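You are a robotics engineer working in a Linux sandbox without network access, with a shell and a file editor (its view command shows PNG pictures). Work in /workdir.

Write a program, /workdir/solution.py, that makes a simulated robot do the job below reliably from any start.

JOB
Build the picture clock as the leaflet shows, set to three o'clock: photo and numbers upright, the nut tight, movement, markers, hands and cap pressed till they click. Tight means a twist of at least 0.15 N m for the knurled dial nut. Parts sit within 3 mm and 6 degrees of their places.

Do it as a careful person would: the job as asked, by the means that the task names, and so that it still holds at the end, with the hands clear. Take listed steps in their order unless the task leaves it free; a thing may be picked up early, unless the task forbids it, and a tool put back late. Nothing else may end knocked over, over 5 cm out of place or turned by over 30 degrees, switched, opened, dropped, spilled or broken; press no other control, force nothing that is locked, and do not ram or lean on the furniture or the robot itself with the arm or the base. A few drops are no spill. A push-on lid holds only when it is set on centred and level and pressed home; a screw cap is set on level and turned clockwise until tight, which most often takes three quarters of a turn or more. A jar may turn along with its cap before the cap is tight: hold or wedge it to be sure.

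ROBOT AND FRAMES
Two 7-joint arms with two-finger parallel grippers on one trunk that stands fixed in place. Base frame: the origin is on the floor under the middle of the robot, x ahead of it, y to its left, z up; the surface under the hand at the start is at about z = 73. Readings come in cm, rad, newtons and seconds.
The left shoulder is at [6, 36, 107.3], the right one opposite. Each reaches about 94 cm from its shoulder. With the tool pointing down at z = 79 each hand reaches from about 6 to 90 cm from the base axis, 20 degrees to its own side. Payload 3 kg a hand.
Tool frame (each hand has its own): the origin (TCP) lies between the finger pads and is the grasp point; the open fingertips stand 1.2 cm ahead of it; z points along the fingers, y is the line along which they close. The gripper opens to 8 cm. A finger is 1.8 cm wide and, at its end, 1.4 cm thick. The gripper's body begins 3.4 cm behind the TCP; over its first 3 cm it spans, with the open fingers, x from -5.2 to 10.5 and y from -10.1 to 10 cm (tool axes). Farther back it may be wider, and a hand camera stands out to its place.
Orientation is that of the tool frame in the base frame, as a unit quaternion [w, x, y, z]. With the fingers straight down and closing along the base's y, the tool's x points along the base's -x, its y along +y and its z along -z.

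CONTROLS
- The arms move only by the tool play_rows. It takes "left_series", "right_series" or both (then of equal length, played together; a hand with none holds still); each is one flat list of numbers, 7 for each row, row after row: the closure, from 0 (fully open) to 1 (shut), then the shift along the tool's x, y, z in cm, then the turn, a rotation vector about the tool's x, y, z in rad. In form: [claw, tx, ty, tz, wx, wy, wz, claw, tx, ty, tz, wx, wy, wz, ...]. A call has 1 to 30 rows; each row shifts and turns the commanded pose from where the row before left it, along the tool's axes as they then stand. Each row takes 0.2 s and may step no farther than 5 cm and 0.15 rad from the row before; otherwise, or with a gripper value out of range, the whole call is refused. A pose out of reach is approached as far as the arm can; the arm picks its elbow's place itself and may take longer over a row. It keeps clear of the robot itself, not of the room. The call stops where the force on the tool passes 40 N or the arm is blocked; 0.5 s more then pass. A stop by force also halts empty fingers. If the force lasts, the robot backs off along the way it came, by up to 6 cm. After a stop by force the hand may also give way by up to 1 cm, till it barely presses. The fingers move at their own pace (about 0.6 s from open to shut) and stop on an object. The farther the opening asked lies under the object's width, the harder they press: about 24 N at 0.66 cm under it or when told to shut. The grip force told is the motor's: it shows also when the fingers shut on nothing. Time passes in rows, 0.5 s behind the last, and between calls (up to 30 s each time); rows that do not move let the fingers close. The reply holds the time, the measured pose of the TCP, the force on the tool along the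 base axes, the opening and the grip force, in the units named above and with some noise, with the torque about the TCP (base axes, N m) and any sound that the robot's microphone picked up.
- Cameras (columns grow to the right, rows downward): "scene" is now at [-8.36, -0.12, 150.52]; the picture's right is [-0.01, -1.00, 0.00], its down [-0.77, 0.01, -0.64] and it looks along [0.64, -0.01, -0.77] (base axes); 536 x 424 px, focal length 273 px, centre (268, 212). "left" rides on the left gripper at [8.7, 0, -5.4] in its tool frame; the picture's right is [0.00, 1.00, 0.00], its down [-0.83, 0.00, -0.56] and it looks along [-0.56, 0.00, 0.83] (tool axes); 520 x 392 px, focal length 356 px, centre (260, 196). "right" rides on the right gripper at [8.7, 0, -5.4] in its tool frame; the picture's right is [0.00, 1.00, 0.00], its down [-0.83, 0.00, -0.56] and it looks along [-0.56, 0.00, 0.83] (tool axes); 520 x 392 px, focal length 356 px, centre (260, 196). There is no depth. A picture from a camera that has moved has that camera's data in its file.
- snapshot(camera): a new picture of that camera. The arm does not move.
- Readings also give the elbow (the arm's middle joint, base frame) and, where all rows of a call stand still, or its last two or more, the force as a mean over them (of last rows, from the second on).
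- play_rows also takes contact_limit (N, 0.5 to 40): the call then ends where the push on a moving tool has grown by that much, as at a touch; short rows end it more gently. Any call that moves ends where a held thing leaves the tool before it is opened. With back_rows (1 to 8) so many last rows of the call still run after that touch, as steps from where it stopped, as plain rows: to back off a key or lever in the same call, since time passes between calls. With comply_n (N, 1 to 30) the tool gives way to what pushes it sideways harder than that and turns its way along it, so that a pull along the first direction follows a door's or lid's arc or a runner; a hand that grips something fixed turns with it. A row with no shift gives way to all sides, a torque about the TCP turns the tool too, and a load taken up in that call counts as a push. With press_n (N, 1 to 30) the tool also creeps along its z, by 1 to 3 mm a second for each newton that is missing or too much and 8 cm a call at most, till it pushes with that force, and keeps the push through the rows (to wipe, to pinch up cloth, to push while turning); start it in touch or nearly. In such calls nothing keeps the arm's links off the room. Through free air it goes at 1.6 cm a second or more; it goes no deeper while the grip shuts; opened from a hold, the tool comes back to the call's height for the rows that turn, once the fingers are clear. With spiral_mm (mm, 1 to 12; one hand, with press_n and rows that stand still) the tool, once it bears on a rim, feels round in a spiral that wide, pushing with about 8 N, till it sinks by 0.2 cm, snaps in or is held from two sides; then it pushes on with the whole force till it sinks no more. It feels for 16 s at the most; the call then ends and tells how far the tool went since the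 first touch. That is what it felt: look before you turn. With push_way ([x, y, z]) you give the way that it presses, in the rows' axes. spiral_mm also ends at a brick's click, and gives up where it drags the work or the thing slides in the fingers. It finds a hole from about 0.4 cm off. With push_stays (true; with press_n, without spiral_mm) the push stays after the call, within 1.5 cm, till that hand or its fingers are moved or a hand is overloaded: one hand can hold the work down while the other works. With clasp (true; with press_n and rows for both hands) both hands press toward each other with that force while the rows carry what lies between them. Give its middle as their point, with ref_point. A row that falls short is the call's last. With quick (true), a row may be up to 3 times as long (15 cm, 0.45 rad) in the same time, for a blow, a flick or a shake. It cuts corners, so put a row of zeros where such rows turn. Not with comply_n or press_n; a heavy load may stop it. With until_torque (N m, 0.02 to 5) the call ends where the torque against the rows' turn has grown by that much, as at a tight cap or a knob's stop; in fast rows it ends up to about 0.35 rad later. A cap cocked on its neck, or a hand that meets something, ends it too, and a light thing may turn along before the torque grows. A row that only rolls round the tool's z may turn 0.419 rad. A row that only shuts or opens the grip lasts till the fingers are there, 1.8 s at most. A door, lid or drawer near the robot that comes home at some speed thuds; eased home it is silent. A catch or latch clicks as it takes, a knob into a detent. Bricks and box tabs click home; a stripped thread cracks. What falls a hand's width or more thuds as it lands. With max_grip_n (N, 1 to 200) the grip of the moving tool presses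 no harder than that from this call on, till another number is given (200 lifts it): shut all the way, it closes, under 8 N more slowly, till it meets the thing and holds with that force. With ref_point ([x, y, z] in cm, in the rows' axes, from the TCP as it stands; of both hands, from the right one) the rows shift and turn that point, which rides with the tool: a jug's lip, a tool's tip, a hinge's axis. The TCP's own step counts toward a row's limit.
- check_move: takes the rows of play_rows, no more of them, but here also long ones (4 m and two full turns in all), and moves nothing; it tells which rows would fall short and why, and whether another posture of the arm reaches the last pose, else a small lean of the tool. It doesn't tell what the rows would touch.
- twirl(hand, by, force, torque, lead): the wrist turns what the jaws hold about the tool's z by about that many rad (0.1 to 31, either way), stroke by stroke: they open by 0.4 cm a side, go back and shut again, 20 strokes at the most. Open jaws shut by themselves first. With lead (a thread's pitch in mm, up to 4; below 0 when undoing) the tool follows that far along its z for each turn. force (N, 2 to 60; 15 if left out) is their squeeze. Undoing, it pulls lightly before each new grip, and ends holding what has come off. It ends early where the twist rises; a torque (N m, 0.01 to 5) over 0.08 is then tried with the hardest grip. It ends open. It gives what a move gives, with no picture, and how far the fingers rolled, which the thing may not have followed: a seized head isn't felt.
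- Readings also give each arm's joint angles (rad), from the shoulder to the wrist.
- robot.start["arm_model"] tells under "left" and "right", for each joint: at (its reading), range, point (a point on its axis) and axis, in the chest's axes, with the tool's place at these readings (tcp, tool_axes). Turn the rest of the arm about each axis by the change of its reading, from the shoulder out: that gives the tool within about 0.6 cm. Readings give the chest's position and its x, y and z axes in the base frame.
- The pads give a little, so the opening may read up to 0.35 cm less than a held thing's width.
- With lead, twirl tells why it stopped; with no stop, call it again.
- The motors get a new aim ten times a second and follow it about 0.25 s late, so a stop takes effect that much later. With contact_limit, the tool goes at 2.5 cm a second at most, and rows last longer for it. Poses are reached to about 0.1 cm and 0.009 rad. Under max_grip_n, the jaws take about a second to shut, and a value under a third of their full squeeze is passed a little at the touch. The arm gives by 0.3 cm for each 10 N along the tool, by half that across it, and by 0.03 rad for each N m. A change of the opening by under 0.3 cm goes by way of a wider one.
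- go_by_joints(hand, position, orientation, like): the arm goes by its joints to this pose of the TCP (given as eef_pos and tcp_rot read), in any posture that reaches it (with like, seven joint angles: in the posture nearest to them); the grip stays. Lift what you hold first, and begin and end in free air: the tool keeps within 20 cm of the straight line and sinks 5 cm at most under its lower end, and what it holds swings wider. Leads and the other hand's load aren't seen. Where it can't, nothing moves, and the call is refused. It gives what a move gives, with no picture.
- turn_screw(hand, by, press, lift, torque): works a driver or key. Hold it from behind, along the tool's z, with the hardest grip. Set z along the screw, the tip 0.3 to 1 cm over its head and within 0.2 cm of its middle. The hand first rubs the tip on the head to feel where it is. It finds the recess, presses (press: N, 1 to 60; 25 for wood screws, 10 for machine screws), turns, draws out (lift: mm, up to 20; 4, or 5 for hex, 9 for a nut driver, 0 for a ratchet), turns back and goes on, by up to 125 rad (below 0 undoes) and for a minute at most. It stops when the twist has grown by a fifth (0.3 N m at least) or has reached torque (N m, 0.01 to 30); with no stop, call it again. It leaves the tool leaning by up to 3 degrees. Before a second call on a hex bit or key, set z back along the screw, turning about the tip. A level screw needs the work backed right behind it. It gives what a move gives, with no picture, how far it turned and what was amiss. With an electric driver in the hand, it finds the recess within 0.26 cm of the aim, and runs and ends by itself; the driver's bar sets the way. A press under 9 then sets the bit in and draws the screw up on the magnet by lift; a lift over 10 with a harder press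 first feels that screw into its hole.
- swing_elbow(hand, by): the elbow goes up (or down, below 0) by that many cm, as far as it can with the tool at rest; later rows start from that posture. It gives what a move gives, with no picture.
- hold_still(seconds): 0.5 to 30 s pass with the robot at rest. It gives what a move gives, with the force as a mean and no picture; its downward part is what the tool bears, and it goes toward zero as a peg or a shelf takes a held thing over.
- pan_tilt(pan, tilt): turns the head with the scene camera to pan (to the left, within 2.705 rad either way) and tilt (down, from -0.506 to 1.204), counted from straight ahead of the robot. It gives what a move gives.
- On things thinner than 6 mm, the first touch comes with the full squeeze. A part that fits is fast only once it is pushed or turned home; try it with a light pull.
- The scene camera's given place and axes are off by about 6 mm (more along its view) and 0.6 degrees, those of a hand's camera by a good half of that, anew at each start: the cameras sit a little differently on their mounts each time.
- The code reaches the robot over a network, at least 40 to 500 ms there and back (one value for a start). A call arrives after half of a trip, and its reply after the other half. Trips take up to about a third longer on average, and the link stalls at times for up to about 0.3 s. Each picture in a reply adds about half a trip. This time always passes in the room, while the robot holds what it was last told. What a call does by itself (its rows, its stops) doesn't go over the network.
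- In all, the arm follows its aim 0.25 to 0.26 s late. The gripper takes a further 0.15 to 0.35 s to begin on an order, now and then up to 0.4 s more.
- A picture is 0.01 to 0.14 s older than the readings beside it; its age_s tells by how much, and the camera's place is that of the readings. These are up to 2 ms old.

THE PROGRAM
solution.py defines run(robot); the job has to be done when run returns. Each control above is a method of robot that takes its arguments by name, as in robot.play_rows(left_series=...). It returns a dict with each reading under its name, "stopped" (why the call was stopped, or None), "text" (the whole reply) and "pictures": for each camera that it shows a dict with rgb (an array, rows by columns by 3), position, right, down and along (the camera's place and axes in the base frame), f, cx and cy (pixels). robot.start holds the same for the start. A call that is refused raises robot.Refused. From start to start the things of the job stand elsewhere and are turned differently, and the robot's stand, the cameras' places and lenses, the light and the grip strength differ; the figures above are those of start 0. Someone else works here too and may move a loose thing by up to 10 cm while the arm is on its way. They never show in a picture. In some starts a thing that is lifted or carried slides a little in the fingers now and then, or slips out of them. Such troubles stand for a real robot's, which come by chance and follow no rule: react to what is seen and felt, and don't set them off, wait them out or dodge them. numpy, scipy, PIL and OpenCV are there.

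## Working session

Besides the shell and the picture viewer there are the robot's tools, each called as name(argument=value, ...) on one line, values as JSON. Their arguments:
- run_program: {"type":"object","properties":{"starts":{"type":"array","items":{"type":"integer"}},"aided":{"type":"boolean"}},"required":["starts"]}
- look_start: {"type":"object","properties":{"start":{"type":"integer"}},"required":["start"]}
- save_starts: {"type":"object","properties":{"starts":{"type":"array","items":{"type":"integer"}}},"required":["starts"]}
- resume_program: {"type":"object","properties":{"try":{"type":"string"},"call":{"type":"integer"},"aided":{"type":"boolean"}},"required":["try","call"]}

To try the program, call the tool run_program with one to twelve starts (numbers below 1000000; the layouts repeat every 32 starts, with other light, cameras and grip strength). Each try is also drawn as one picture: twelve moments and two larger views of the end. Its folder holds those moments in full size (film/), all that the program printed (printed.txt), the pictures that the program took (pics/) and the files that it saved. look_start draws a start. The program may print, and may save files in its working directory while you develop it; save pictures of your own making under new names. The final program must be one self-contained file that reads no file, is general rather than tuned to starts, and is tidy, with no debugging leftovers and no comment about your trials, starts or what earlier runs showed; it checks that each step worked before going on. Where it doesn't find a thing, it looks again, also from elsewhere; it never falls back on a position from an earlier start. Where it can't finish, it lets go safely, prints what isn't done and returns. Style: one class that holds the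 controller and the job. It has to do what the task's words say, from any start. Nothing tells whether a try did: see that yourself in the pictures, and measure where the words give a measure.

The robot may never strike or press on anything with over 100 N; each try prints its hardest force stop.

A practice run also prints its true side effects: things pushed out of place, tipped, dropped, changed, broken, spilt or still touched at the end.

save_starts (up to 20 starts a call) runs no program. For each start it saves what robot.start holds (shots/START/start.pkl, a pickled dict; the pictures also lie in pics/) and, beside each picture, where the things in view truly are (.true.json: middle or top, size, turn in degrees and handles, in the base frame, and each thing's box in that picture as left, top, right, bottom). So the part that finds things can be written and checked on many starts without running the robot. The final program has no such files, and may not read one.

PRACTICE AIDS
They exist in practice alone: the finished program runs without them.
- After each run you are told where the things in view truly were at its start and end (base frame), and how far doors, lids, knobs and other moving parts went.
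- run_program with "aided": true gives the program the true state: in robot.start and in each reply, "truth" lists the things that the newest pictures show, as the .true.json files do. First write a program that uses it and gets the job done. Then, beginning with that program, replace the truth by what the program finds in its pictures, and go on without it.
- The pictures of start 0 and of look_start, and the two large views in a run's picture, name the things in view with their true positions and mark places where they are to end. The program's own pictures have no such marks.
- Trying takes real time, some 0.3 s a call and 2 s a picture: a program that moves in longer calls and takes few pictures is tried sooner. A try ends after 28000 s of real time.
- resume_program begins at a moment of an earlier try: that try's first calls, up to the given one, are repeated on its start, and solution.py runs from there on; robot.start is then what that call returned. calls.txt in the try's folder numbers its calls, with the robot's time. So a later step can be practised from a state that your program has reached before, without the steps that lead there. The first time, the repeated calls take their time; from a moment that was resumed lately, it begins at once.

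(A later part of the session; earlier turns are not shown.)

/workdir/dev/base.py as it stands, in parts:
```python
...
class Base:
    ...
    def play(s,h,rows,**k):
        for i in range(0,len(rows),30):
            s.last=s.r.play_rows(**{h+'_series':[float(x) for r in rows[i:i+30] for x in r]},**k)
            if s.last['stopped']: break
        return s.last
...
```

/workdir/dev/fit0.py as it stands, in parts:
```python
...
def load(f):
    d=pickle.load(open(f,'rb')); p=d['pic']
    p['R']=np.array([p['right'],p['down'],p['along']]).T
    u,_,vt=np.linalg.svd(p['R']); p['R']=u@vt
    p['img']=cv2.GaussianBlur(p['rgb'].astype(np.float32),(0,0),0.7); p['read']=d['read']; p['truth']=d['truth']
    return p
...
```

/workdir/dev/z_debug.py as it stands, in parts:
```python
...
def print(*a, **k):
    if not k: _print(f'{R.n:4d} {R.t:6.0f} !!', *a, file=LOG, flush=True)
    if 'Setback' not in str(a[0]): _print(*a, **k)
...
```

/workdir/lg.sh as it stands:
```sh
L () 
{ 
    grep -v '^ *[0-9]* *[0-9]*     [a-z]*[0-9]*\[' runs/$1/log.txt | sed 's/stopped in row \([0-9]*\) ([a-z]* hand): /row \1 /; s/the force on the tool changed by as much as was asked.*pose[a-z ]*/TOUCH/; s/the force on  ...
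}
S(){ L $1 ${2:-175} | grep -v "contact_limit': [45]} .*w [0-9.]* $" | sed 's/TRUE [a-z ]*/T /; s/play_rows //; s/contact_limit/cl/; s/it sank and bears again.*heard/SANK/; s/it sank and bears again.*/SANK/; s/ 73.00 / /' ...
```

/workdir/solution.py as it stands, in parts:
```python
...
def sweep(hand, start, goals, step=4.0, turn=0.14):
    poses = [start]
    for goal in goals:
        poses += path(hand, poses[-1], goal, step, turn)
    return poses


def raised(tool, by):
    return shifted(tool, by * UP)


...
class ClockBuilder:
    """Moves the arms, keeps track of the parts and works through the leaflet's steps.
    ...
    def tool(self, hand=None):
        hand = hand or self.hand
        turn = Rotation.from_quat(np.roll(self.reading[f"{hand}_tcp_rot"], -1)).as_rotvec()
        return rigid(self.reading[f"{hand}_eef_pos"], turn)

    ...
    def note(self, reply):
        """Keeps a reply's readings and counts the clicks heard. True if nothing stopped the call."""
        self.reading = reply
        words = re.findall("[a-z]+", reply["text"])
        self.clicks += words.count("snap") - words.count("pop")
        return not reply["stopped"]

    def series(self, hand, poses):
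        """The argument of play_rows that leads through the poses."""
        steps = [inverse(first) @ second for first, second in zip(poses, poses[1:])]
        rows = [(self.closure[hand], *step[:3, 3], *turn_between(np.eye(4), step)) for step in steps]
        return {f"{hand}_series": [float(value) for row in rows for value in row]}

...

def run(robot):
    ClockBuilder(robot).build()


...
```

```bash
cd /workdir; cat dev/c_scene.py
```

```text
# ---------------------------------------------------------------- the table, mapped from above

CELL, CORNER, CELLS = 0.2, np.array([24.0, -80.0]), (400, 740)
PLACES = np.float32(CORNER + CELL * np.moveaxis(np.indices(CELLS), 0, -1))


def map_pixels(points):
    """Column and row of base points on the map."""
    return ((np.asarray(points)[..., :2] - CORNER) / CELL)[..., ::-1]


def map_cells(points):
    column, row = np.moveaxis(np.int32(map_pixels(points) + 0.5), -1, 0)
    return np.clip(row, 0, CELLS[0] - 1), np.clip(column, 0, CELLS[1] - 1)


def map_place(cell):
    return CORNER + CELL * np.asarray(cell)


def away_from(place):
    """Each cell's distance from the place."""
    return np.linalg.norm(PLACES - np.float32(place[:2]), axis=-1)


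def blurred(image, width):
    return cv2.GaussianBlur(np.float32(image), (0, 0), width / CELL)


def disc(radius):
    steps = CELL * np.arange(-round(radius / CELL), round(radius / CELL) + 1)
    return np.uint8(np.hypot(steps, steps[:, None]) < radius + CELL / 2)


def distance_to(mask):
    return CELL * cv2.distanceTransform(np.uint8(~mask), cv2.DIST_L2, cv2.DIST_MASK_PRECISE)


def from_above(view, image, height):
    """The image as it falls on a level plane that high over the table."""
    plane = np.array([[0, CELL, CORNER[0]], [CELL, 0, CORNER[1]], [0, 0, TABLE + height]])
    plane[:, 2] -= view.eye
    lens = np.array([[view.f, 0, view.centre[0]], [0, view.f, view.centre[1]], [0, 0, 1]])
    return cv2.warpPerspective(image, lens @ view.pose[:3, :3].T @ plane, CELLS[::-1],
                               flags=cv2.INTER_LINEAR | cv2.WARP_INVERSE_MAP)


def votes(views, images, height, blockers=()):
    """The mean of the views' images on a level plane, and how many views see each cell."""
    total, count = 0, np.zeros(CELLS, np.uint16)
    for view, image in zip(views, images):
        seen = from_above(view, view.free, height)
        for corners in (carry(pose, body.corners) for model, pose in blockers for body in model.bodies):
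            above = np.maximum(corners[:, 2:] - TABLE - height, 0)
            if above.any():
                throw = above / np.maximum(view.eye[2] - corners[:, 2:], 1)
                fill_hull(seen, map_pixels(corners + (corners - view.eye) * throw), 0)
        laid = from_above(view, image, height)
        total = total + np.uint16(cv2.bitwise_and(laid, laid, mask=seen)).reshape(CELLS + (-1,))
        count += seen
    return np.float32(total) / np.float32(255 * np.maximum(count, 1))[..., None], count


def relief(things):
    """The height over the table of the things, given as (shape, pose), for each cell."""
    heights = np.zeros(CELLS, np.float32)
    bodies = [carry(pose, body.corners) for model, pose in things for body in model.bodies]
    for corners in sorted(bodies, key=lambda corners: corners[:, 2].max()):
        fill_hull(heights, map_pixels(corners), corners[:, 2].max() - TABLE)
    return heights


def find_board(views, holes, height, period):
    """The pose of the case or the rack, from the pattern of its holes."""
    greys = [np.log(np.float32(cv2.blur(view.rgb[..., 1], (3, 3))) + 10) for view in views]
    spots = [np.uint8(255 * ramp(cv2.morphologyEx(g, cv2.MORPH_BLACKHAT, np.ones((21, 21))), 0.1, 0.6)) for g in greys]
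    mean, count = votes(views, spots, height)
    mean = mean[..., 0] * (count > 1)
    spot = np.clip(blurred(mean, 0.35) - blurred(mean, 1.0), -0.05, 0.1)
    tries = []
    for yaw in np.arange(0, period, 0.035):
        offsets = np.int32(np.round(carry(yawed((0, 0, 0), yaw), np.c_[holes, np.zeros(len(holes))])[:, :2] / CELL))
        total = sum(np.roll(spot, -offset, (0, 1)) for offset in offsets)
        tries.append((total.max(), yawed((*map_place(np.unravel_index(total.argmax(), CELLS)), TABLE), yaw)))
    return max(tries, key=lambda found: found[0])[1]


def calibrate(views, boards, cameras, reaches):
    """Fits the boards, given as (shape, pose), and the errors of both cameras' mounts to all views at once."""
    spread = np.array([0.3, 0.3, 0.3, 0.01, 0.01, 0.01] * len(cameras) + list(FLAT) * len(boards))
    x = np.concatenate([np.r_[camera.fault[:3, 3], turn_between(np.eye(4), camera.fault)] for camera in cameras.values()]
                       + [np.zeros(6 * len(boards))])

    def unpack(y):
        steps = y.reshape(-1, 6)
        return ({hand: rigid(step[:3], step[3:]) for hand, step in zip(cameras, steps)},
                [(model, nudged(pose, step)) for (model, pose), step in zip(boards, steps[len(cameras):])])

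    def errors(y):
        faults, placed = unpack(y)
        return np.concatenate([misfit(edges, placed[k][1], edges.view.told @ faults[edges.view.hand])
                               for k, edges in matched])

    for reach in reaches:
        placed = unpack(x)[1]
        matched = [(k, match(edges, reach)) for k, (model, pose) in enumerate(placed)
                   for edges in traces(views, model, pose, placed[:k] + placed[k + 1:])]
        x = descend(errors, [edges for _, edges in matched], x, spread)
        for hand, fault in unpack(x)[0].items():
            cameras[hand].fault = fault
        for view in views:
            aim_view(view, cameras[view.hand].fault)
    return [pose for _, pose in unpack(x)[1]]


def upright_case(views, pose):
    """Of the case's four quarter turns, the one whose pocket lies where the views show it."""
    turns = [pose @ yawed((0, 0, 0), k * QUARTER) for k in range(4)]
    return max(turns, key=lambda turn: agreement(views, SHAPES["pocket"], turn, [(SHAPES["case"], turn)]))


def follow_case(views, guesses, blockers):
    """The pose, near one of the guesses, that the views bear out for the case; None if there is none."""
    face = SHAPES["case face"]
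    poses = [refine(views, face, pose, (play, play, 0, 0, 0, play / 10), (1.5 * play, play, 0.2, 0.1, 0.05), blockers)
             for pose, play in guesses]
    best = max(poses, key=lambda pose: agreement(views, face, pose, blockers))
    return best if agreement(views, face, best, blockers) > 0.33 else None


def stamp_fits(signal, patches, yaws, allowed):
    """For each yaw, (score, pose) where the patches, given as (outline, weight), fit the map's signal best."""
    for yaw in yaws:
        stamp = np.zeros((271, 271), np.float32)
        for outline, weight in patches:
            fill_hull(stamp, 135 + (outline @ yawed((0, 0, 0), -yaw)[:2, :2])[:, ::-1] / CELL, weight)
        fit = np.where(allowed, cv2.filter2D(np.float32(signal), -1, stamp, borderType=cv2.BORDER_CONSTANT), -np.inf)
        yield fit.max(), yawed((*map_place(np.unravel_index(fit.argmax(), CELLS)), TABLE), yaw)


def seek_case(views, last, blockers):
    """The case after it has been pushed away: a square of its size without wood, with wood around it."""
    shares, count = votes(views, [view.paint for view in views], CASE_TOP - 0.5)
    fits = stamp_fits((shares[..., 0] - 0.5) * (count > 0), [(square(12.5), -1), (square(10.3), 1)],
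                      heading(last) + np.linspace(-0.3, 0.3, 7), away_from(last[:2, 3]) < 13)
    guesses = [(shifted(pose, (x, y, 0)), 0.7) for _, pose in fits for x, y in ring(0.9, count=4)]
    return follow_case(views, guesses + [(last, 0.3)], blockers)


def leaning(behind_foot):
    """The height of a leaflet that far behind its foot."""
    return np.float32((behind_foot > 0) * np.minimum(1 + behind_foot / LEAFLET_LEAN, 28))


def find_walls(views, boards):
    """The heights of the walls, of the clock's leaflet, and of other wide things that may be leaflets."""
    shares, count = votes(views, [view.paint for view in views], 0.1, boards)
    fits = stamp_fits((shares[..., 0] - 0.65) * (count > 0), [(oblong(-3, 8, -24, 24), -1), (oblong(0, 8, -21, 21), 1)],
                      np.linspace(-0.2, 0.2, 41), (PLACES[..., 0] > 70) & (np.abs(PLACES[..., 1] + 10) < 35))
    leaflet = max(fits, key=lambda fit: fit[0])[1]
    behind, along = np.moveaxis((PLACES - leaflet[:2, 3]) @ leaflet[:2, :2], 2, 0)
    covered = (blurred(shares[..., 0], 0.3) > 0.55) & (relief(boards) == 0) & ((behind < -6) | (along > 30))
    cores, total = ndimage.label(distance_to(~covered) > 3.0)
    wide = (ndimage.sum_labels(cores > 0, cores, range(total + 1)) * CELL ** 2 > 45)[cores] & (PLACES[..., 1] > 30)
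    others = cv2.morphologyEx(np.uint8(covered & (distance_to(wide) < 4.5)), cv2.MORPH_OPEN, np.ones((7, 7))) > 0
    return np.max([leaning(behind * (np.abs(along) < 21.1)), find_side_wall(views, boards), np.float32(45 * (PLACES[..., 0] > 101.5)),
                   leaning(PLACES[..., 0] - np.maximum.accumulate(np.where(others, 0, PLACES[..., 0])))], 0)


def find_side_wall(views, boards):
    """The heights of the wall on the right, which begins where the wood's grain ends, and of its window sill."""
    grey, count = votes(views, [np.ascontiguousarray(view.rgb[..., 1]) for view in views], 0, boards)
    grey = cv2.blur(np.log(grey[..., 0] + 0.03), (7, 1))
    grain = np.abs(cv2.blur(grey, (1, 3)) - cv2.blur(grey, (1, 9))) * (count > 0)
    x, y = PLACES[:, 0, 0], PLACES[0, :, 1]
    grain = np.median(grain[(x > 36) & (x < 80)], 0)
    edge = y[(y < -45) & (grain < 0.4 * np.median(grain[np.abs(y + 42) < 6]))].max(initial=y[0]) + 1.5
    return np.float32(np.maximum(45 * (y < edge), 23 * (y < edge + 11) * (x[:, None] < 46)))


def find_obstacles(views, boards, parts, walls):
    """Heights of all that has no model: columns through which no view shows bare wood."""
    images = [np.ascontiguousarray(view.paint[..., 0]) for view in views]
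    heights, column = np.zeros(CELLS, np.float32), np.ones(CELLS, bool)
    for height in np.arange(0.2, 13, 1.0):
        shares, count = votes(views, images, height, boards)
        column &= (shares[..., 0] > 0.65) | (count == 0) & (height > 1)
        heights[column] = height + 1.0
    known = (distance_to((walls > 0) | (relief(boards[:1]) > 0)) < 3.0) | (relief(boards) > 0)
    known |= distance_to(relief([solid_of(part) for part in parts]) > 0) < np.where(heights < 7, 1.2, 0.6)
    return np.maximum(cv2.morphologyEx(np.float32(heights * ~known), cv2.MORPH_OPEN, disc(0.6)), walls)


def blind_spots(views, boards, walls):
    """Places on the table that too few of the views show."""
    unseen = ((votes(views, [view.free for view in views], 0.8, boards)[1] < 2) & (relief(boards) == 0)
              & (distance_to(walls > 0) > 1) & (distance_to(walls > 40) > 8) & (np.abs(PLACES - (64, -11)) < (32, 61)).all(-1))
    places = []
    while len(places) < 4 and unseen.any():
        places.append(map_place(np.unravel_index((blurred(unseen, 3.0) * unseen).argmax(), CELLS)))
        unseen &= away_from(places[-1]) > 12
    return places


# ---------------------------------------------------------------- loose parts

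def solid_of(part):
    return SHAPES[part.kind], part.pose


def hub_of(part):
    return carry(part.pose, KINDS[part.kind].hub)


def resting(kind, tilt, yaw, place, floor):
    """The pose of a part that lies on the floor with its hub over the place."""
    pose = rigid(turn=(0, 0, yaw)) @ rigid(turn=(0, tilt, 0))
    pose[:2, 3] = place[:2] - carry(pose, KINDS[kind].hub)[:2]
    pose[2, 3] = floor - carry(pose, SHAPES[kind].corners)[:, 2].min()
    return pose


def find_blobs(views, floors, blockers):
    """For each paint, the cells that it covers on floors of the given heights."""
    best = np.zeros(CELLS + (4,), np.float32)
    for floor in np.unique(floors):
        near = (distance_to(floors == floor) < 0.6)[..., None]
        for height in (0.4, 1.25):
            best = np.maximum(best, near * votes(views, [view.paint for view in views], floor + height, blockers)[0])
    return {paint: ndimage.binary_fill_holes(blurred(best[..., PAINTS.index(paint)], 0.15) > 0.35)
            for paint in ("blue", "dark", "brass")}


def best_views(views, point, blockers, most):
    """The views that show this point largest."""
    probes = point + np.c_[ring(0.8, count=4), np.zeros(4)]
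    shown = [view for view in views if visible(view, probes, blockers).sum() > 1]
    return sorted(shown, key=lambda view: -magnification(view, point))[:most]


def merit(views, kind, pose, blockers=()):
    model = SHAPES[kind]
    return (agreement(views, model, pose, blockers) + contrast(views, model, pose, blockers=blockers)[0]) / 2


def guesses(views, kinds, spot):
    """For each part and way of lying that could give the blob: (contrast, kind, pose)."""
    for kind in kinds:
        known = KINDS[kind]
        if known.paint == spot.paint and known.widths[0] < spot.width < known.widths[1]:
            steps = np.linspace(-known.roam, known.roam, 7 if known.roam < 1 else 17)
            shifts = np.array(list(product(steps, steps, [0])))
            ways = [(tilt, yaws, spot.floor) for tilt, yaws in known.rests]
            if spot.in_socket and kind in ("tile", "stud"):
                ways.append((*known.rests[0], spot.floor - PIN))
            for tilt, yaws, level in ways:
                poses = [resting(kind, tilt, yaw, spot.place, level) for yaw in yaws]
                scores = np.array([contrast(views, SHAPES[kind], pose, shifts) for pose in poses])
                turn, shift = np.unravel_index(scores.argmax(), scores.shape)
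                yield scores.max(), kind, shifted(poses[turn], shifts[shift])


def polish(views, kind, pose, blockers):
    """The best fit near the pose. A large part is also tried shifted, and in the turns that look alike."""
    model, known = SHAPES[kind], KINDS[kind]

    def best_of(starts):
        return max((refine(views, model, start, blockers=blockers) for start in starts),
                   key=lambda fit: agreement(views, model, fit, blockers))

    pose = best_of([pose])
    for _ in range(2 * (known.roam > 1)):
        pose = best_of([shifted(pose, (x, y, 0)) for x, y in [(0, 0), *ring(0.7, count=6)]])
        pose = best_of([pose @ rigid(known.hub) @ yawed((0, 0, 0), turn) @ rigid(-known.hub) for turn in known.twins])
    return pose


def identify(views, kinds, spot, blockers):
    """The part that explains a blob best, or None."""
    views = best_views(views, np.r_[spot.place, spot.floor + 1.0], blockers, 6)
    fits = [(kind, polish(views, kind, pose, blockers))
            for score, kind, pose in sorted(guesses(views[:3], kinds, spot), key=lambda guess: -guess[0])[:5] if score > 0.2]
    return max((Bag(kind=kind, pose=pose, merit=merit(views, kind, pose, blockers), width=spot.width, number=None,
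                    inspected=False, layings=0) for kind, pose in fits), key=lambda part: part.merit, default=None)


def spot_at(place, paint, width, floors, sockets):
    return Bag(place=place[:2], paint=paint, width=width, floor=TABLE + floors[map_cells(place)],
               in_socket=np.linalg.norm(sockets - place[:2], axis=1).min() < 0.9)


def find_parts(views, kinds, boards, sockets, wanted, known):
    """The loose parts of these kinds that the views show in the wanted cells, other than the known things."""
    floors, parts = relief(boards), []
    for paint, blob in find_blobs(views, floors, boards).items():
        untried = np.uint8(wanted)
        while any(KINDS[kind].paint == paint for kind in kinds):
            taken = distance_to(relief(known + [solid_of(part) for part in parts]) > 0) < 0.3
            depth = blurred(distance_to(taken | ~blob), 0.2) * untried
            cell = np.unravel_index(depth.argmax(), CELLS)
            spot = spot_at(map_place(cell), paint, float(depth[cell]), floors, sockets)
            if spot.width < (0.3 if paint == "brass" else 0.5):
                break
            cv2.circle(untried, (int(cell[1]), int(cell[0])), round(1.5 * spot.width / CELL), 0, -1)
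            if not (spot.in_socket and paint == "dark" and spot.width < 0.8):
                part = identify(views, kinds, spot, boards)
                if part and part.merit > 0.36 and not taken[map_cells(hub_of(part))]:
                    read_face(views, part, boards)
                    parts.append(part)
    return parts


def track(views, part, blockers):
    """The pose, near the part's last one, that the views bear out best."""
    model = SHAPES[part.kind]
    shifts = np.array(list(product(np.linspace(-0.6, 0.6, 9), np.linspace(-0.6, 0.6, 9), [0])))
    scores = contrast(views, model, part.pose, shifts, blockers) - 0.1 * np.linalg.norm(shifts, axis=1)
    spread = FLAT[:5] + (0,) if part.kind in ROUND and abs(part.pose[2, 2]) > 0.95 else FLAT
    poses = [refine(views, model, shifted(part.pose, shift), spread, blockers=blockers) for shift in (0, shifts[scores.argmax()])]
    return max(poses, key=lambda pose: merit(views, part.kind, pose, blockers))


def face_print(views, pose, half, height, blockers=()):
    """What the views show on a square of the part's upper face, its +y at the top; None if they don't show it."""
    steps = np.linspace(-half, half, 33)
    points = carry(pose, np.dstack([*np.meshgrid(steps, -steps), np.full((33, 33), height)]))
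    patches = [sample(view.rgb, project(view, points)) for view in best_views(views, points[16, 16], blockers, 4)
               if unit(view.eye - points[16, 16]) @ pose[:3, 2] > 0.45
               and visible(view, points[::8, ::8].reshape(-1, 3), blockers).all()]
    return np.median(patches[:3], 0) if patches else None


def numeral(number):
    """The look of a tile's underlined number, with a margin for shifts."""
    image = np.zeros((39 * 4, 39 * 4), np.uint8)
    for stroke in NUMERALS[number] + [[(-0.52, -0.85), (0.52, -0.85)]]:
        cv2.polylines(image, [np.int32(np.multiply(stroke, (58, -58)) + 78)], False, 255, 13, cv2.LINE_AA)
    return cv2.GaussianBlur(np.float32(cv2.resize(image, (39, 39), interpolation=cv2.INTER_AREA)), (0, 0), 0.9)


def read_face(views, part, blockers):
    """Reads a tile's number or the photo (number 0) and turns the part's pose so that the print is upright in it."""
    if part.kind not in ("tile", "photo"):
        return
    patch = face_print(views, part.pose, *((1.1, 1.7) if part.kind == "tile" else (4.4, 0.4)), blockers)
    if patch is None:
        return
    faces = [np.rot90(patch[..., 0], -turn).copy() for turn in range(4)]
    if part.kind == "tile":
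        score, number, turn = max((cv2.matchTemplate(numeral(number), face, cv2.TM_CCOEFF_NORMED).max() - 0.7, number, turn)
                                  for number in NUMERALS for turn, face in enumerate(faces))
    else:
        score, number, turn = max((np.log(face[:10].mean() / face[-10:].mean()) - 0.15, 0, turn) for turn, face in enumerate(faces))
    if score > 0:
        part.number, part.pose = number, part.pose @ yawed((0, 0, 0), turn * QUARTER)
```

```bash
cd /workdir; ls runs | tail -8; . lg.sh; S 021_start51 | tail -60
```

```text
020_start52
020_start53
020_start55
020_start57
021_start39
021_start40
021_start51
021_start56
  82    131   picked w 0.65 elbow [23.75, -38.74, 134.58] [-0.508, 0.38, 0.841, 2.717, -1.054, 0.328, -0.777]
  84    135   fits 0.28 d[ 0.23 -0.01 -0.01] r[-0.07  0.06 -0.92] 0.17 d[-0.22  0.02 -0.11] r[-0.97 -0.41 -1.69] 0.18 0.22
  84    135   hold d[0. 0. 0.] r[0. 0. 0.] agr 0.19->0.19 mid [64.68 -5.85 83.8 ] [65.38 -5.85 80.65 h-91.2 l0.2] T [65.1, -6.4, 81.4] y-86.0 t0
  84    135 !! Setback: the part has turned over in the fingers
  84    135 FREE
  85    137   lay [40.20 1.60 73.01 h-91.3 l0.1]
  87    142 !! Setback: the arm fell short
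  87    142 FREE
  88    143 !! Setback: the arm fell short
  88    143 FREE
  89    144   lay [40.20 1.60 73.01 h-91.3 l0.2]
  91    147 !! Setback: the arm fell short
  91    147 FREE
  92    149 !! Setback: the arm fell short
  92    149 FREE
  93    150   lay [40.20 1.60 73.01 h-91.2 l0.1]
  95    153 !! Setback: the arm fell short
  95    153 FREE
  96    155 !! Setback: the arm fell short
  96    155 FREE
  97    156   lay [40.20 1.60 73.01 h-91.3 l0.1]
  99    159 !! Setback: the arm fell short
  99    159 FREE
 100    160 !! Setback: the arm fell short
 100    160 FREE
 101    162   lay [40.20 1.60 73.01 h-91.3 l0.2]
 103    165 !! Setback: the arm fell short
 103    165 FREE
 104    167 !! Setback: the arm fell short
 104    167 FREE
 105    168   lay [40.20 1.60 73.01 h-91.3 l0.3]
 107    171 !! Setback: the arm fell short
 107    171 FREE
 108    172 !! Setback: the arm fell short
 108    172 FREE
 109    173   lay [40.20 1.60 73.02 h-91.3 l0.4]
 111    176 !! Setback: the arm fell short
 111    176 !! Gave up on movement: it failed too often. Not done: movement, photo, nut, tile 9, tile 6, tile 3, tile 12, stud 1, stud 2, stud 3, stud 4, stud 5, stud 6, stud 
 111    176 FREE
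 112    178 Traceback (most recent call last):
  File "solution.py", line 1712, in run
    B.build()
    ~~~~~~~^^
  File "solution.py", line 1615, in build
    self.free_hand()
    ~~~~~~~~~~~~~~^^
  File "solution.py", line 1696, in free_hand
    def free_hand(s): s.stage = 'free'; log('FREE'); return super().free_hand()
                                                            ~~~~~~~~~~~~~~~~~^^
  File "solution.py", line 1581, in free_hand
    self.rise(max(1.0, TABLE + 11 - self.tool()[2, 3]))
    ~~~~~~~~~^^^^^^^^^^^^^^^^^^^^^^^^^^^^^^^^^^^^^^^^^^
  File "solution.py", line 1146, in rise
    self.move([raised(self.tool(), by)], 1.5)
    ~~~~~~~~~^^^^^^^^^^^^^^^^^^^^^^^^^^^^^^^^
  File "solution.py", line 1129, in move
    raise RuntimeError("the arm fell short")
RuntimeError: the arm fell short

 112    178 END real 167 cpu 43
```

```bash
cd /workdir; . lg.sh; S 021_start51 230 | head -32; grep -n "fell short\|short" runs/021_start51/calls.txt | head; sed -n 84,92p runs/021_start51/calls.txt | cut -c1-600; ls runs/021_start51
```

```text
   0      0 SURVEY
  42     36   calib left d[-0.33  0.38 -0.52] r[ 0.15 -0.08  0.03] right d[ 0.28 -0.2  -0.12] r[-0.54  0.07  0.5 ] [65.35 -5.72 h-0.9 l0.0] [61.00 22.56 73.00 h89.9 l0.0]
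  68    110   calib left d[-0.32  0.4  -0.52] r[ 0.15 -0.1   0.04] right d[ 0.21 -0.2  -0.1 ] r[-0.53  0.16  0.54] [65.35 -5.73 h-90.9 l0.0] [61.02 22.56 73.00 h-90.1 l0.0]
  68    110   case [65.35 -5.73 h-90.9 l0.0] rack [61.02 22.56 73.00 h-90.1 l0.0] cpu 38
  68    110 STEP movement real 126 cpu 39
  69    110   choose movement[36.66 -16.56 h-104.7 l0.0] m0.81 right final cost 0.0 open 2.4 [36.66 -16.56 76.20 y120 p-0] -> [65.35 -5.73 76.70 y134 p-0]
  73    119   inspect True movement[36.63 -16.42 h-104.7 l0.0] m0.77 d[-0.03  0.14  0.  ] r[ 0.  0. -0.] T [36.0, -16.4, 76.1] y-105.0 t0
  82    131   picked w 0.65 elbow [23.75, -38.74, 134.58] [-0.508, 0.38, 0.841, 2.717, -1.054, 0.328, -0.777]
  84    135   fits 0.28 d[ 0.23 -0.01 -0.01] r[-0.07  0.06 -0.92] 0.17 d[-0.22  0.02 -0.11] r[-0.97 -0.41 -1.69] 0.18 0.22
  84    135   hold d[0. 0. 0.] r[0. 0. 0.] agr 0.19->0.19 mid [64.68 -5.85 83.8 ] [65.38 -5.85 80.65 h-91.2 l0.2] T [65.1, -6.4, 81.4] y-86.0 t0
  84    135 !! Setback: the part has turned over in the fingers
  84    135 FREE
  85    137   lay [40.20 1.60 73.01 h-91.3 l0.1]
  87    142 !! Setback: the arm fell short
  87    142 FREE
  88    143 !! Setback: the arm fell short
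  88    143 FREE
  89    144   lay [40.20 1.60 73.01 h-91.3 l0.2]
  91    147 !! Setback: the arm fell short
  91    147 FREE
  92    149 !! Setback: the arm fell short
  92    149 FREE
  93    150   lay [40.20 1.60 73.01 h-91.2 l0.1]
  95    153 !! Setback: the arm fell short
  95    153 FREE
  96    155 !! Setback: the arm fell short
  96    155 FREE
  97    156   lay [40.20 1.60 73.01 h-91.3 l0.1]
  99    159 !! Setback: the arm fell short
  99    159 FREE
 100    160 !! Setback: the arm fell short
 100    160 FREE
84 135.4 s snapshot
85 137.0 s play_rows
86 140.2 s play_rows
87 141.5 s play_rows
88 143.2 s play_rows
89 144.2 s play_rows
90 146.0 s play_rows
91 147.2 s play_rows
92 148.8 s play_rows
calls.txt
ctx.pkl
film
film.png
log.txt
maps68.pkl
pics
printed.txt
solution.py
st
truth.pkl
```

```bash
cd /workdir; . lg.sh; S 021_start56 200 | grep -v "fits\|  case \[" | tail -90 | head -62
```

```text
 262    538   picked w 2.46 elbow [31.65, 44.22, 125.83] [2.67, -0.74, -2.58, 1.939, -0.635, 0.646, 2.065]
 262    538   lay [42.40 0.00 h30.1 l0.0]
 265    546   hold d[-0.09 -0.01 -0.02] r[-0.01 -0.7  -0.14] agr 0.26->0.77 mid [42.54 -0.07 76.27] [42.53 -0.07 75.43 h30.4 l0.6] T [42.5, 0.0, 76.3] y30.0 t0
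 269    552     {'cl': 2} pos [42.34, -0.04, 75.25] F [-0.1, -0.1, 0.7] w 2.46 row 10 TOUCH
 272    556 STEP tile 3 real 406 cpu 57
 274    561   choose tile3[42.33 -0.03 h30.4 l0.0] m0.81 right final cost 0.0 open 3.8 [42.33 -0.03 75.28 y120 p-0] -> [65.00 -12.76 78.08 y-2 p-0]
 278    568   inspect True tile3[42.41 0.00 h30.0 l0.0] m0.80 d[0.08 0.03 0.  ] r[ 0.    0.   -0.39] T [42.4, 0.0, 73.8] y30.0 t0
 287    580   picked w 2.48 elbow [6.64, -9.13, 125.73] [-1.351, -0.803, 2.217, 2.229, 1.1, 0.703, -2.035]
 289    585   hold d[-0.14 -0.07 -0.05] r[ 2.63 -0.35 -1.22] agr 0.17->0.83 mid [ 65.25 -12.73  81.38] [65.25 -12.77 80.55 h-90.9 l2.7] T [65.1, -12.7, 81.4] y-92.0 t3
 293    589   hold d[ 0.02 -0.01  0.01] r[0.02 0.44 0.2 ] agr 0.81->0.88 mid [ 65.   -12.76  78.04] [64.99 -12.76 77.21 h-92.2 l0.3] T [64.9, -12.8, 78.1] y-93.0 t1
 297    595     {'cl': 3} pos [65.01, -12.78, 77.97] F [0.7, -1.4, -0.4] w 2.48 row 8 TOUCH: snap
 297    595   home True [7.75 0.07 2.78 h-0.2 l0.2] seat [7.80 0.00 2.80 h0.0 l0.0]
 300    598   verify tile 3 d[-0.    0.    0.04] r[ 0.03  0.27 -0.87] 0.81 T [65.0, -12.7, 76.7] y-93.0 t0
 300    598 STEP tile 12 real 431 cpu 59
 302    602   choose tile12[76.85 14.84 h144.4 l0.0] m0.68 left aside cost 6.8 open 3.0 [76.53 15.07 75.56 y144 p29] -> [42.36 -0.40 75.56 y-96 p29]
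 307    613   inspect True tile12[76.86 14.78 h144.1 l0.0] m0.88 d[ 0.   -0.05  0.  ] r[ 0.    0.   -0.27] T [76.8, 14.8, 73.8] y144.0 t0
 316    625   picked w 2.48 elbow [36.1, 49.17, 108.09] [2.489, -1.442, -2.018, 1.59, -1.628, 0.653, -2.765]
 316    625   lay [42.40 0.00 h-95.6 l0.0]
 317    630 !! Setback: the arm fell short
 317    630 FREE
 318    631   lay [42.40 0.00 h-95.3 l0.3]
 319    632 !! Setback: the arm fell short
 319    632 FREE
 320    633   lay [42.40 0.00 h-95.8 l0.3]
 321    634 !! Setback: the arm fell short
 321    634 FREE
 322    636   lay [42.40 0.00 h-95.1 l0.3]
 323    637 !! Setback: the arm fell short
 323    637 FREE
 324    638   lay [42.40 0.00 h-95.1 l0.2]
 325    640 !! Setback: the arm fell short
 325    640 FREE
 326    641   lay [42.40 0.00 h-95.1 l0.2]
 327    642 !! Setback: the arm fell short
 327    642 FREE
 328    643   lay [42.40 0.00 h-94.6 l0.3]
 329    644 !! Setback: the arm fell short
 329    644 FREE
 330    645   lay [42.40 0.00 h-94.6 l0.1]
 331    646 !! Setback: the arm fell short
 331    646 FREE
 332    648   lay [42.40 0.00 h-94.7 l0.2]
 333    649 !! Setback: the arm fell short
 333    649 FREE
 334    650   lay [42.40 0.00 h-94.1 l0.0]
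 336    651   hold d[-0.11 -0.01 -0.02] r[-0.02 -0.43  0.44] agr 0.13->0.87 mid [42.25  0.11 77.29] [42.25 0.10 76.46 h-94.4 l0.8] T [42.2, 0.2, 77.3] y-94.0 t1
 337    652 !! Setback: the arm fell short
 337    652 FREE
 338    654   lay [42.40 0.00 h-94.0 l0.1]
 339    655 !! Setback: the arm fell short
 339    655 FREE
 340    656   lay [42.40 0.00 h-94.0 l0.1]
 341    657 !! Setback: the arm fell short
 341    657 FREE
 342    658   lay [42.40 0.00 h-93.6 l0.0]
 343    659 !! Setback: the arm fell short
 343    659 FREE
 344    660   lay [42.40 0.00 h-93.7 l0.0]
 346    662   hold d[-0.01 -0.   -0.  ] r[-0.01 -0.32  0.05] agr 0.87->0.89 mid [42.24  0.33 76.43] [42.24 0.32 75.60 h-93.5 l0.4] T [42.2, 0.4, 76.4] y-93.0 t0
 347    663 !! Setback: the arm fell short
 347    663 !! Gave up on tile 12: it failed too often. Not done: tile 12, stud 1, stud 2, stud 3, stud 4, stud 5, stud 6, stud 7, stud 8, hour hand, minute hand, cap.
 347    663 FREE
```

```bash
cd /workdir; grep -h "picked" runs/021_start{39,40,56}/log.txt | cut -c1-140; python -c "
import pickle,glob
f=sorted(glob.glob('shots/*/start.pkl'))[0]
s=pickle.load(open(f,'rb'))
import json
print(json.dumps(s['arm_model'],default=str)[:3000])
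print(s.keys())
"
```

```text
  83    161   picked w 1.14 elbow [30.97, -47.69, 124.52] [-0.527, 0.77, 0.305, 1.749, -0.342, 0.674, 0.489]
 110    208   picked w 3.32 elbow [21.45, -39.72, 135.35] [-0.323, 0.271, 0.169, 2.791, -0.497, 0.094, 1.138]
 136    275   picked w 2.47 elbow [27.22, -42.78, 131.1] [-0.524, 0.532, 0.592, 2.438, -0.859, 0.374, -0.482]
 194    523   picked w 2.51 elbow [31.36, -32.11, 127.4] [0.0, 0.674, 0.499, 2.053, -0.593, 0.557, -1.6]
 222    573   picked w 2.49 elbow [34.29, -27.98, 121.52] [0.157, 0.885, 0.421, 1.607, -0.485, 0.754, -1.393]
 250    623   picked w 2.5 elbow [34.67, 24.0, 117.33] [0.525, 1.03, -0.473, 1.353, 0.534, 0.892, -2.023]
 274    669   picked w 2.47 elbow [24.93, -25.97, 132.2] [0.349, 0.468, 0.368, 2.393, -0.49, 0.342, -0.579]
 302    719   picked w 2.54 elbow [28.82, -18.83, 123.25] [0.545, 0.813, 0.33, 1.709, -0.375, 0.677, -0.332]
 331    773   picked w 1.49 elbow [35.52, 22.68, 110.89] [0.571, 1.244, -0.56, 1.025, 0.698, 0.829, -0.307]
 355    819   picked w 1.51 elbow [22.94, -24.02, 132.8] [0.536, 0.438, 0.211, 2.403, -0.284, 0.323, 0.485]
 384    873   picked w 1.45 elbow [38.25, 40.96, 110.22] [2.779, -1.337, -2.135, 1.19, -1.112, 1.162, -1.389]
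 408    921   picked w 1.49 elbow [23.05, -24.12, 132.58] [0.51, 0.449, 0.232, 2.395, -0.318, 0.325, -0.33]
 430    960   picked w 1.47 elbow [25.05, -30.44, 133.42] [0.213, 0.401, 0.187, 2.48, -0.265, 0.278, -0.661]
 456   1008   picked w 1.41 elbow [38.53, 38.76, 107.39] [2.829, -1.466, -1.953, 1.121, -1.302, 1.278, 0.78]
 480   1056   picked w 1.46 elbow [24.19, -25.09, 131.84] [0.414, 0.459, 0.316, 2.389, -0.415, 0.339, 0.274]
 504   1098   picked w 1.46 elbow [27.24, -23.25, 128.26] [0.429, 0.621, 0.325, 2.073, -0.389, 0.503, 0.258]
 529   1148   picked w 1.45 elbow [35.46, 48.74, 113.64] [2.485, -1.271, -1.943, 1.895, -1.787, 1.651, -0.632]
  83    142   picked w 1.11 elbow [38.05, -39.68, 113.09] [-0.173, 1.147, 0.244, 1.066, -0.305, 0.759, 0.126]
 111    187   picked w 3.33 elbow [33.81, -43.28, 122.79] [-0.422, 0.862, 0.592, 1.78, -0.693, 0.723, -1.307]
 139    248   picked w 2.48 elbow [31.49, -42.94, 126.69] [-0.353, 0.688, 0.283, 1.963, -0.358, 0.546, -0.099]
 180    461   picked w 2.5 elbow [33.62, 20.15, 114.46] [0.675, 1.141, -0.644, 1.243, 0.712, 0.984, 0.086]
 205    501   picked w 2.48 elbow [24.1, 25.29, 132.19] [0.667, 0.449, -0.353, 2.417, 0.487, 0.333, -1.649]
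 233    545   picked w 2.59 elbow [34.44, 23.37, 117.86] [0.574, 1.019, -0.586, 1.478, 0.679, 0.848, -0.246]
 262    594   picked w 2.5 elbow [23.25, -22.76, 131.55] [0.604, 0.476, 0.127, 2.325, -0.188, 0.347, 0.593]
 289    640   picked w 2.45 elbow [23.63, 19.84, 129.89] [0.799, 0.564, -0.18, 2.129, 0.651, 0.485, -1.854]
 314    680   picked w 1.41 elbow [22.05, 23.67, 133.25] [0.792, 0.419, -0.309, 2.468, 0.412, 0.298, -1.962]
 342    725   picked w 1.38 elbow [31.12, -20.26, 120.79] [0.456, 0.913, 0.419, 1.55, -0.48, 0.785, -0.534]
 371    772   picked w 1.44 elbow [33.43, 19.08, 112.17] [0.709, 1.204, -0.616, 1.084, 0.682, 1.045, 0.08]
 397    813   picked w 1.38 elbow [35.84, 25.2, 113.11] [0.499, 1.173, -0.635, 1.168, 0.702, 1.011, -0.176]
 421    854   picked w 1.47 elbow [25.55, -25.58, 131.32] [0.377, 0.499, 0.318, 2.307, -0.393, 0.387, 0.482]
 448    898   picked w 1.44 elbow [26.98, 57.31, 120.66] [2.107, -1.005, -2.098, 2.08, -1.223, 0.89, -0.815]
 657   1187   picked w 1.41 elbow [28.1, -22.43, 126.95] [0.431, 0.672, 0.372, 1.998, -0.457, 0.552, 0.382]
 683   1231   picked w 1.45 elbow [37.14, 45.32, 109.55] [2.66, -1.325, -2.279, 1.103, -1.004, 0.901, 0.129]
  82    125   picked w 1.11 elbow [26.83, -39.14, 132.32] [-0.311, 0.464, 0.414, 2.361, -0.51, 0.394, 0.56]
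 109    169   picked w 3.26 elbow [36.41, 39.91, 118.14] [2.772, -1.121, -1.986, 2.199, -1.405, 0.991, -0.834]
 138    210   picked w 3.28 elbow [10.59, -10.85, 127.65] [-1.531, -0.691, 2.414, 2.224, 0.923, 0.555, -0.942]
 164    247   picked w 2.43 elbow [29.99, -17.16, 118.93] [-2.262, -1.028, 2.26, 1.784, 1.042, 0.873, -0.792]
 207    464   picked w 2.48 elbow [36.9, 46.17, 105.34] [2.585, -1.55, -1.852, 1.005, -1.395, 1.346, -0.539]
 233    500   picked w 2.49 elbow [35.57, 48.98, 107.83] [2.485, -1.473, -1.887, 1.347, -1.398, 1.285, -0.335]
 262    538   picked w 2.46 elbow [31.65, 44.22, 125.83] [2.67, -0.74, -2.58, 1.939, -0.635, 0.646, 2.065]
 287    580   picked w 2.48 elbow [6.64, -9.13, 125.73] [-1.351, -0.803, 2.217, 2.229, 1.1, 0.703, -2.035]
 316    625   picked w 2.48 elbow [36.1, 49.17, 108.09] [2.489, -1.442, -2.018, 1.59, -1.628, 0.653, -2.765]
{"left": {"at": [0.07679, 0.05917, 0.0555, 2.02284, -0.00367, 1.05976, 0.13439], "range": [[-2.86234, 2.86234], [-1.72788, 1.72788], [-2.86234, 2.86234], [0.10472, 3.03687], [-2.86234, 2.86234], [-0.57596, 3.12414], [-3.64774, 2.07694]], "point": [[6.0, 36.0, 0.0], [6.0, 36.0, 0.0], [7.86, 35.86, 31.54], [16.03, 34.77, 31.06], [53.22, 29.79, 19.47], [53.22, 29.79, 19.47], [61.94, 28.61, 8.77]], "axis": [[0.0, 0.0, -1.0], [0.0767, 0.9971, 0.0], [-0.0589, 0.0045, -0.9983], [0.1318, 0.9913, -0.0033], [-0.8644, 0.1165, 0.4891], [0.1336, 0.991, 0.0], [0.0, 0.0, 1.0]], "slides": [false, false, false, false, false, false, false], "tcp": [61.94, 28.61, -1.23], "tool_axes": [[-1.0, -0.0004, 0.0], [-0.0004, 1.0, 0.0], [0.0, 0.0, -1.0]]}, "right": {"at": [0.17942, -0.06754, 0.0857, 2.35602, 0.00768, 0.85294, 0.25953], "range": [[-2.86234, 2.86234], [-1.72788, 1.72788], [-2.86234, 2.86234], [0.10472, 3.03687], [-2.86234, 2.86234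], [-0.57596, 3.12414], [-3.64774, 2.07694]], "point": [[6.0, -36.0, 0.0], [6.0, -36.0, 0.0], [3.9, -36.38, 31.53], [11.85, -34.22, 32.08], [45.02, -25.33, 13.03], [45.02, -25.33, 13.03], [53.53, -23.07, 2.33]], "axis": [[0.0, 0.0, 1.0], [-0.1785, 0.9839, 0.0], [-0.0663, -0.012, 0.9977], [-0.2619, 0.9651, -0.0058], [0.7278, 0.1936, -0.6579], [-0.257, 0.9664, 0.0], [-0.0001, 0.0, -1.0]], "slides": [false, false, false, false, false, false, false], "tcp": [53.53, -23.07, -7.67], "tool_axes": [[-1.0, -0.0004, 0.0001], [-0.0004, 1.0, 0.0], [-0.0001, 0.0, -1.0]]}}
dict_keys(['stopped', 'text', 't', 'left_eef_pos', 'left_tcp_rot', 'left_contact_force', 'left_wrist_torque', 'left_width', 'left_grasp_force', 'left_joint angles', 'left_elbow', 'right_eef_pos', 'right_tcp_rot', 'right_contact_force', 'right_wrist_torque', 'right_width', 'right_grasp_force', 'right_joint angles', 'right_elbow', 'chest position', 'chest axes', 'head pan, tilt', 'pictures', 'arm_model'])
```

```bash
cd /workdir; . lg.sh; S 021_start39 200 | grep -n "choose\|Setback\|lay \[" | head -60
```

```text
6:  69    132   choose movement[69.85 -51.91 h-134.5 l0.0] m0.80 right final cost 0.0 open 2.4 [69.85 -51.91 76.20 y-30 p-0] -> [69.07 -15.71 76.70 y13 p-0]
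20:  97    184   choose photo0[41.84 -37.08 h89.1 l0.0] m0.86 right final cost 0.5 open 4.6 [41.84 -37.08 74.77 y-46 p-0] -> [69.03 -15.77 77.07 y133 p-0]
35: 125    252   choose nut[50.74 -26.51 h-0.1 l0.0] m0.76 right final cost 0.1 open 3.8 [50.74 -26.51 74.40 y75 p-0] -> [68.96 -16.04 78.10 y14 p-0]
55: 164    464   choose tile9[51.51 -10.43 h53.0 l0.0] m0.73 right final cost 0.0 open 3.8 [51.51 -10.43 75.28 y143 p-0] -> [69.03 -8.32 78.08 y-2 p-0]
57: 173    485 !! Setback: the fingers did not get the part
62: 181    496   choose tile9[56.06 -6.72 h54.9 l0.0] m0.70 right final cost 0.0 open 3.8 [56.06 -6.72 75.28 y145 p-0] -> [69.03 -8.32 78.08 y-2 p-0]
77: 209    548   choose tile6[65.19 -1.71 h-54.5 l0.0] m0.75 right final cost 0.0 open 3.8 [65.19 -1.71 75.28 y126 p-0] -> [60.94 -15.93 78.08 y89 p-0]
92: 237    599   choose tile3[77.90 23.73 h-111.3 l0.0] m0.78 left aside cost 2.3 open 3.8 [77.75 23.36 75.28 y-111 p-0] -> [40.46 -1.60 75.28 y-81 p-0]
95: 250    623   lay [40.40 -1.20 h-81.3 l0.0]
100: 261    646   choose tile3[40.32 -1.23 h-81.4 l0.0] m0.77 right final cost 0.0 open 3.8 [40.32 -1.23 75.28 y99 p-0] -> [68.65 -23.95 78.08 y89 p-0]
115: 289    695   choose tile12[50.03 13.95 h-9.6 l0.0] m0.71 right final cost 0.4 open 3.8 [50.03 13.95 75.28 y80 p-0] -> [76.52 -16.54 78.08 y-2 p-0]
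130: 318    749   choose stud[84.29 16.29 h-0.8 l0.0] m0.74 left aside cost 3.1 open 2.8 [84.10 16.35 75.43 y-16 p-11] -> [40.26 -1.06 75.43 y-46 p-11]
133: 331    773   lay [40.40 -1.20 h-30.8 l0.0]
138: 342    796   choose stud[40.34 -1.30 h-30.7 l0.0] m0.78 right final cost 0.1 open 2.8 [40.34 -1.30 75.28 y29 p-0] -> [72.92 -24.23 78.08 y13 p-0]
153: 371    849   choose stud[78.70 18.48 h2.5 l0.0] m0.69 left aside cost 2.0 open 2.8 [78.79 18.66 75.28 y-117 p-0] -> [40.57 -1.09 75.28 y-147 p-0]
156: 384    873   lay [40.40 -1.20 h-27.5 l0.0]
161: 395    898   choose stud[40.35 -1.23 h-27.3 l0.0] m0.76 right final cost 0.1 open 2.8 [40.35 -1.23 75.28 y78 p-0] -> [63.88 -23.92 78.08 y13 p-0]
175: 417    935   choose stud[47.95 -15.92 h0.1 l0.0] m0.68 right final cost 0.5 open 2.8 [47.95 -15.92 75.28 y75 p-0] -> [76.24 -21.07 78.08 y73 p-0]
189: 445    987   choose stud[78.07 12.91 h1.8 l0.0] m0.67 left aside cost 1.5 open 2.8 [78.07 12.91 75.28 y2 p-0] -> [40.40 -1.20 75.28 y-28 p-0]
192: 456   1008   lay [40.40 -1.20 h-28.2 l0.0]
197: 467   1032   choose stud[40.42 -1.23 h-28.1 l0.0] m0.83 right final cost 0.1 open 2.8 [40.42 -1.23 75.28 y47 p-0] -> [60.69 -20.52 78.08 y103 p-0]
212: 493   1076   choose stud[47.22 4.51 h-0.1 l0.0] m0.65 right final cost 0.5 open 2.8 [47.22 4.51 75.28 y45 p-0] -> [76.54 -12.11 78.08 y13 p-0]
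227: 518   1126   choose stud[64.47 25.49 h-0.3 l0.0] m0.65 left final cost 3.4 open 2.8 [64.42 25.29 75.58 y-105 p37] -> [60.79 -11.72 78.38 y-137 p37]
230: 530   1151 !! Setback: the arm fell short
232: 531   1152   lay [44.00 0.00 h-19.0 l0.3]
233: 532   1155 !! Setback: the arm fell short
235: 533   1157   lay [44.00 0.00 h-19.0 l0.5]
236: 534   1158 !! Setback: the arm fell short
238: 535   1159   lay [44.00 0.00 h-19.0 l0.5]
239: 536   1161 !! Setback: the arm fell short
241: 537   1162   lay [44.00 0.00 h-18.6 l0.3]
242: 538   1164 !! Setback: the arm fell short
244: 539   1165   lay [44.00 0.00 h-18.6 l0.3]
245: 540   1166 !! Setback: the arm fell short
247: 541   1168   lay [44.00 0.00 h-18.5 l0.5]
248: 542   1169 !! Setback: the arm fell short
250: 543   1171   lay [44.00 0.00 h-18.6 l0.3]
251: 544   1172 !! Setback: the arm fell short
253: 545   1174   lay [44.00 0.00 h-18.5 l0.5]
254: 546   1175 !! Setback: the arm fell short
256: 547   1176   lay [44.00 0.00 h-18.7 l0.5]
257: 548   1177 !! Setback: the arm fell short
259: 549   1179   lay [44.00 0.00 h-18.6 l0.3]
260: 550   1180 !! Setback: the arm fell short
262: 551   1181   lay [44.00 0.00 h-18.6 l0.3]
263: 552   1183 !! Setback: the arm fell short
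265: 553   1184   lay [44.00 0.00 73.01 h-18.5 l1.0]
266: 554   1186 !! Setback: the arm fell short
268: 555   1187   lay [44.00 0.00 73.01 h-18.5 l1.0]
269: 556   1188 !! Setback: the arm fell short
272: 557   1189   lay [44.00 0.00 73.01 h-18.5 l1.0]
```

```bash
cd /workdir; cat dev/[a-e]_*.py > /tmp/base.py; python - <<'E'
s=open('/tmp/base.py').read()
s=s[:s.index('def run(robot):')].replace("#DBG","")
s+='''
def log(*a): pass
def run(robot):
    B=ClockBuilder(robot); B.closure['right']=1.0
    def show(t):
        r=B.reading; print(t, r['right_eef_pos'], r['right_joint angles'], r['right_elbow'], 'L', r['left_eef_pos'], r['left_joint angles'], r['stopped'])
    print(robot.start['text'][:1500])
    B.note(robot.hold_still(seconds=0.5)); show('start')
    for dz in (3,-3,-3):
        poses=sweep('right',B.tool(),[raised(B.tool(),dz)],1.5)
        print(robot.check_move(**B.series('right',poses))['text'][:500])
        B.play(poses); show(dz); print([l for l in B.reading['text'].split('\\n') if 'short' in l or 'reach' in l])
'''
open('solution.py','w').write(s)
E
```

```text
(no output)
```

resume_program(try="021_start51", call=87)

```text
start 51: the program ran to its end; ended at 146 s after 7 calls; force stops 2, the hardest at 57 N; side effects: pc works is still touched; picture: runs/022_start51/film.png
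truly, at the start (base frame, cm): square clock case middle [66.7, -5.8, 74.8], turned -91.0 degrees; lake photo dial middle [70.5, -32.3, 73.7], turned -21.0 degrees; clock movement middle [36.0, -16.4, 76.1], turned -105.0 degrees; knurled dial nut middle [63.0, -49.2, 73.4], turned 114.0 degrees; number twelve tile middle [49.7, 0.2, 73.8], turned 66.0 degrees; number three tile middle [48.5, 16.2, 73.8], turned 17.0 degrees; number six tile middle [51.1, 34.9, 73.8], turned -5.0 degrees; number nine tile middle [75.4, 13.2, 73.8], turned 15.0 degrees; round hour stud middle [73.6, 21.6, 73.8], turned -89.0 degrees; round hour stud middle [85.6, 16.1, 73.8], turned 113.0 degrees; round hour stud middle [80.8, 30.7, 73.8], turned -103.0 degrees; round hour stud middle [79.1, 39.9, 73.8], turned 137.0 degrees; round hour stud middle [77.0, 8.2, 73.8], turned -96.0 degrees; short hour hand middle [50.9, -11.7, 73.4], turned 55.0 degrees; long minute hand middle [55.7, -24.7, 73.4], turned 179.0 degrees; domed center cap middle [63.8, -42.9, 73.6], turned 132.0 degrees
truly, at the end (base frame, cm): square clock case middle [66.7, -5.8, 74.8], turned -91.0 degrees; lake photo dial middle [70.5, -32.3, 73.7], turned -21.0 degrees; clock movement middle [40.0, 1.6, 76.1], turned -86.0 degrees; number twelve tile middle [49.7, 0.2, 73.8], turned 66.0 degrees; number three tile middle [48.5, 16.2, 73.8], turned 17.0 degrees; number six tile middle [51.1, 34.9, 73.8], turned -5.0 degrees; number nine tile middle [75.4, 13.2, 73.8], turned 15.0 degrees; round hour stud middle [73.6, 21.6, 73.8], turned -89.0 degrees; round hour stud middle [85.6, 16.1, 73.8], turned 113.0 degrees; round hour stud middle [80.8, 30.7, 73.8], turned -103.0 degrees; round hour stud middle [79.1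, 39.9, 73.8], turned 137.0 degrees; round hour stud middle [43.1, -7.3, 73.8], turned -120.0 degrees; round hour stud middle [38.2, 10.6, 73.8], turned 157.0 degrees; round hour stud middle [77.0, 8.2, 73.8], turned -96.0 degrees; marker rack middle [61.0, 22.5, 73.8], turned -90.0 degrees; candle cup middle [52.0, 39.5, 74.7], turned -90.0 degrees
t: 140.7
left_eef_pos: [39.93, 37.0, 107.95]
left_tcp_rot: [0.001, 0.001, 1.0, 0.001]
left_contact_force: [-0.1, 0.0, 1.1]
left_wrist_torque: [-0.02, -0.02, -0.02]
left_width: 8.0
left_grasp_force: 0.2
left_joint angles: [0.796, -0.89, -0.707, 2.639, -0.553, 1.3, 0.464]
left_elbow: [-4.61, 54.53, 132.44]
right_eef_pos: [40.2, 1.79, 78.57]
right_tcp_rot: [0.0, 0.921, -0.389, 0.002]
right_contact_force: [-6.8, -6.9, 33.7]
right_wrist_torque: [-0.21, 0.05, -0.03]
right_width: 0.66
right_grasp_force: 27.1
right_joint angles: [-0.098, 0.696, 0.843, 2.262, -0.99, 0.616, -0.836]
right_elbow: [30.8, -32.35, 127.92]
right joints allow a turn about the tool's z of: [4.363, -2.967]
chest position: [-0.07, -0.01, 107.32]
chest axes: [[1.0, 0.0, 0.0006], [0.0, 1.0, 0.0001], [-0.0006, -0.0001, 1.0]]
head pan, tilt: [-0.021, 0.899]
start [40.25, 1.83, 78.57] [-0.098, 0.698, 0.843, 2.26, -0.991, 0.614, -0.836] [30.95, -32.12, 128.22] L [39.93, 37.0, 107.95] [0.796, -0.89, -0.707, 2.639, -0.553, 1.3, 0.464] None
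every row is in reach
3 [40.18, 1.65, 80.19] [-0.15, 0.67, 0.902, 2.281, -0.956, 0.639, -0.859] [30.36, -33.16, 128.81] L [39.99, 37.01, 107.94] [0.796, -0.89, -0.707, 2.639, -0.553, 1.3, 0.464] None
[]
every row is in reach
-3 [40.34, 1.75, 78.6] [-0.105, 0.7, 0.85, 2.262, -0.995, 0.62, -0.833] [30.79, -32.52, 127.89] L [40.0, 37.02, 107.94] [0.796, -0.89, -0.707, 2.639, -0.553, 1.3, 0.464] stopped in row 3 (right hand): the force on the tool passed its limit at 41 N (the readings are from after the stop); the commanded pose is now the measured one
[]
every row is in reach
-3 [40.4, 1.86, 78.57] [-0.094, 0.696, 0.843, 2.257, -0.993, 0.621, -0.831] [31.27, -32.28, 128.11] L [39.99, 37.04, 107.93] [0.796, -0.89, -0.707, 2.639, -0.553, 1.3, 0.464] stopped in row 3 (right hand): the force on the tool passed its limit at 57 N (the readings are from after the stop); the commanded pose is now the measured one
[]
```

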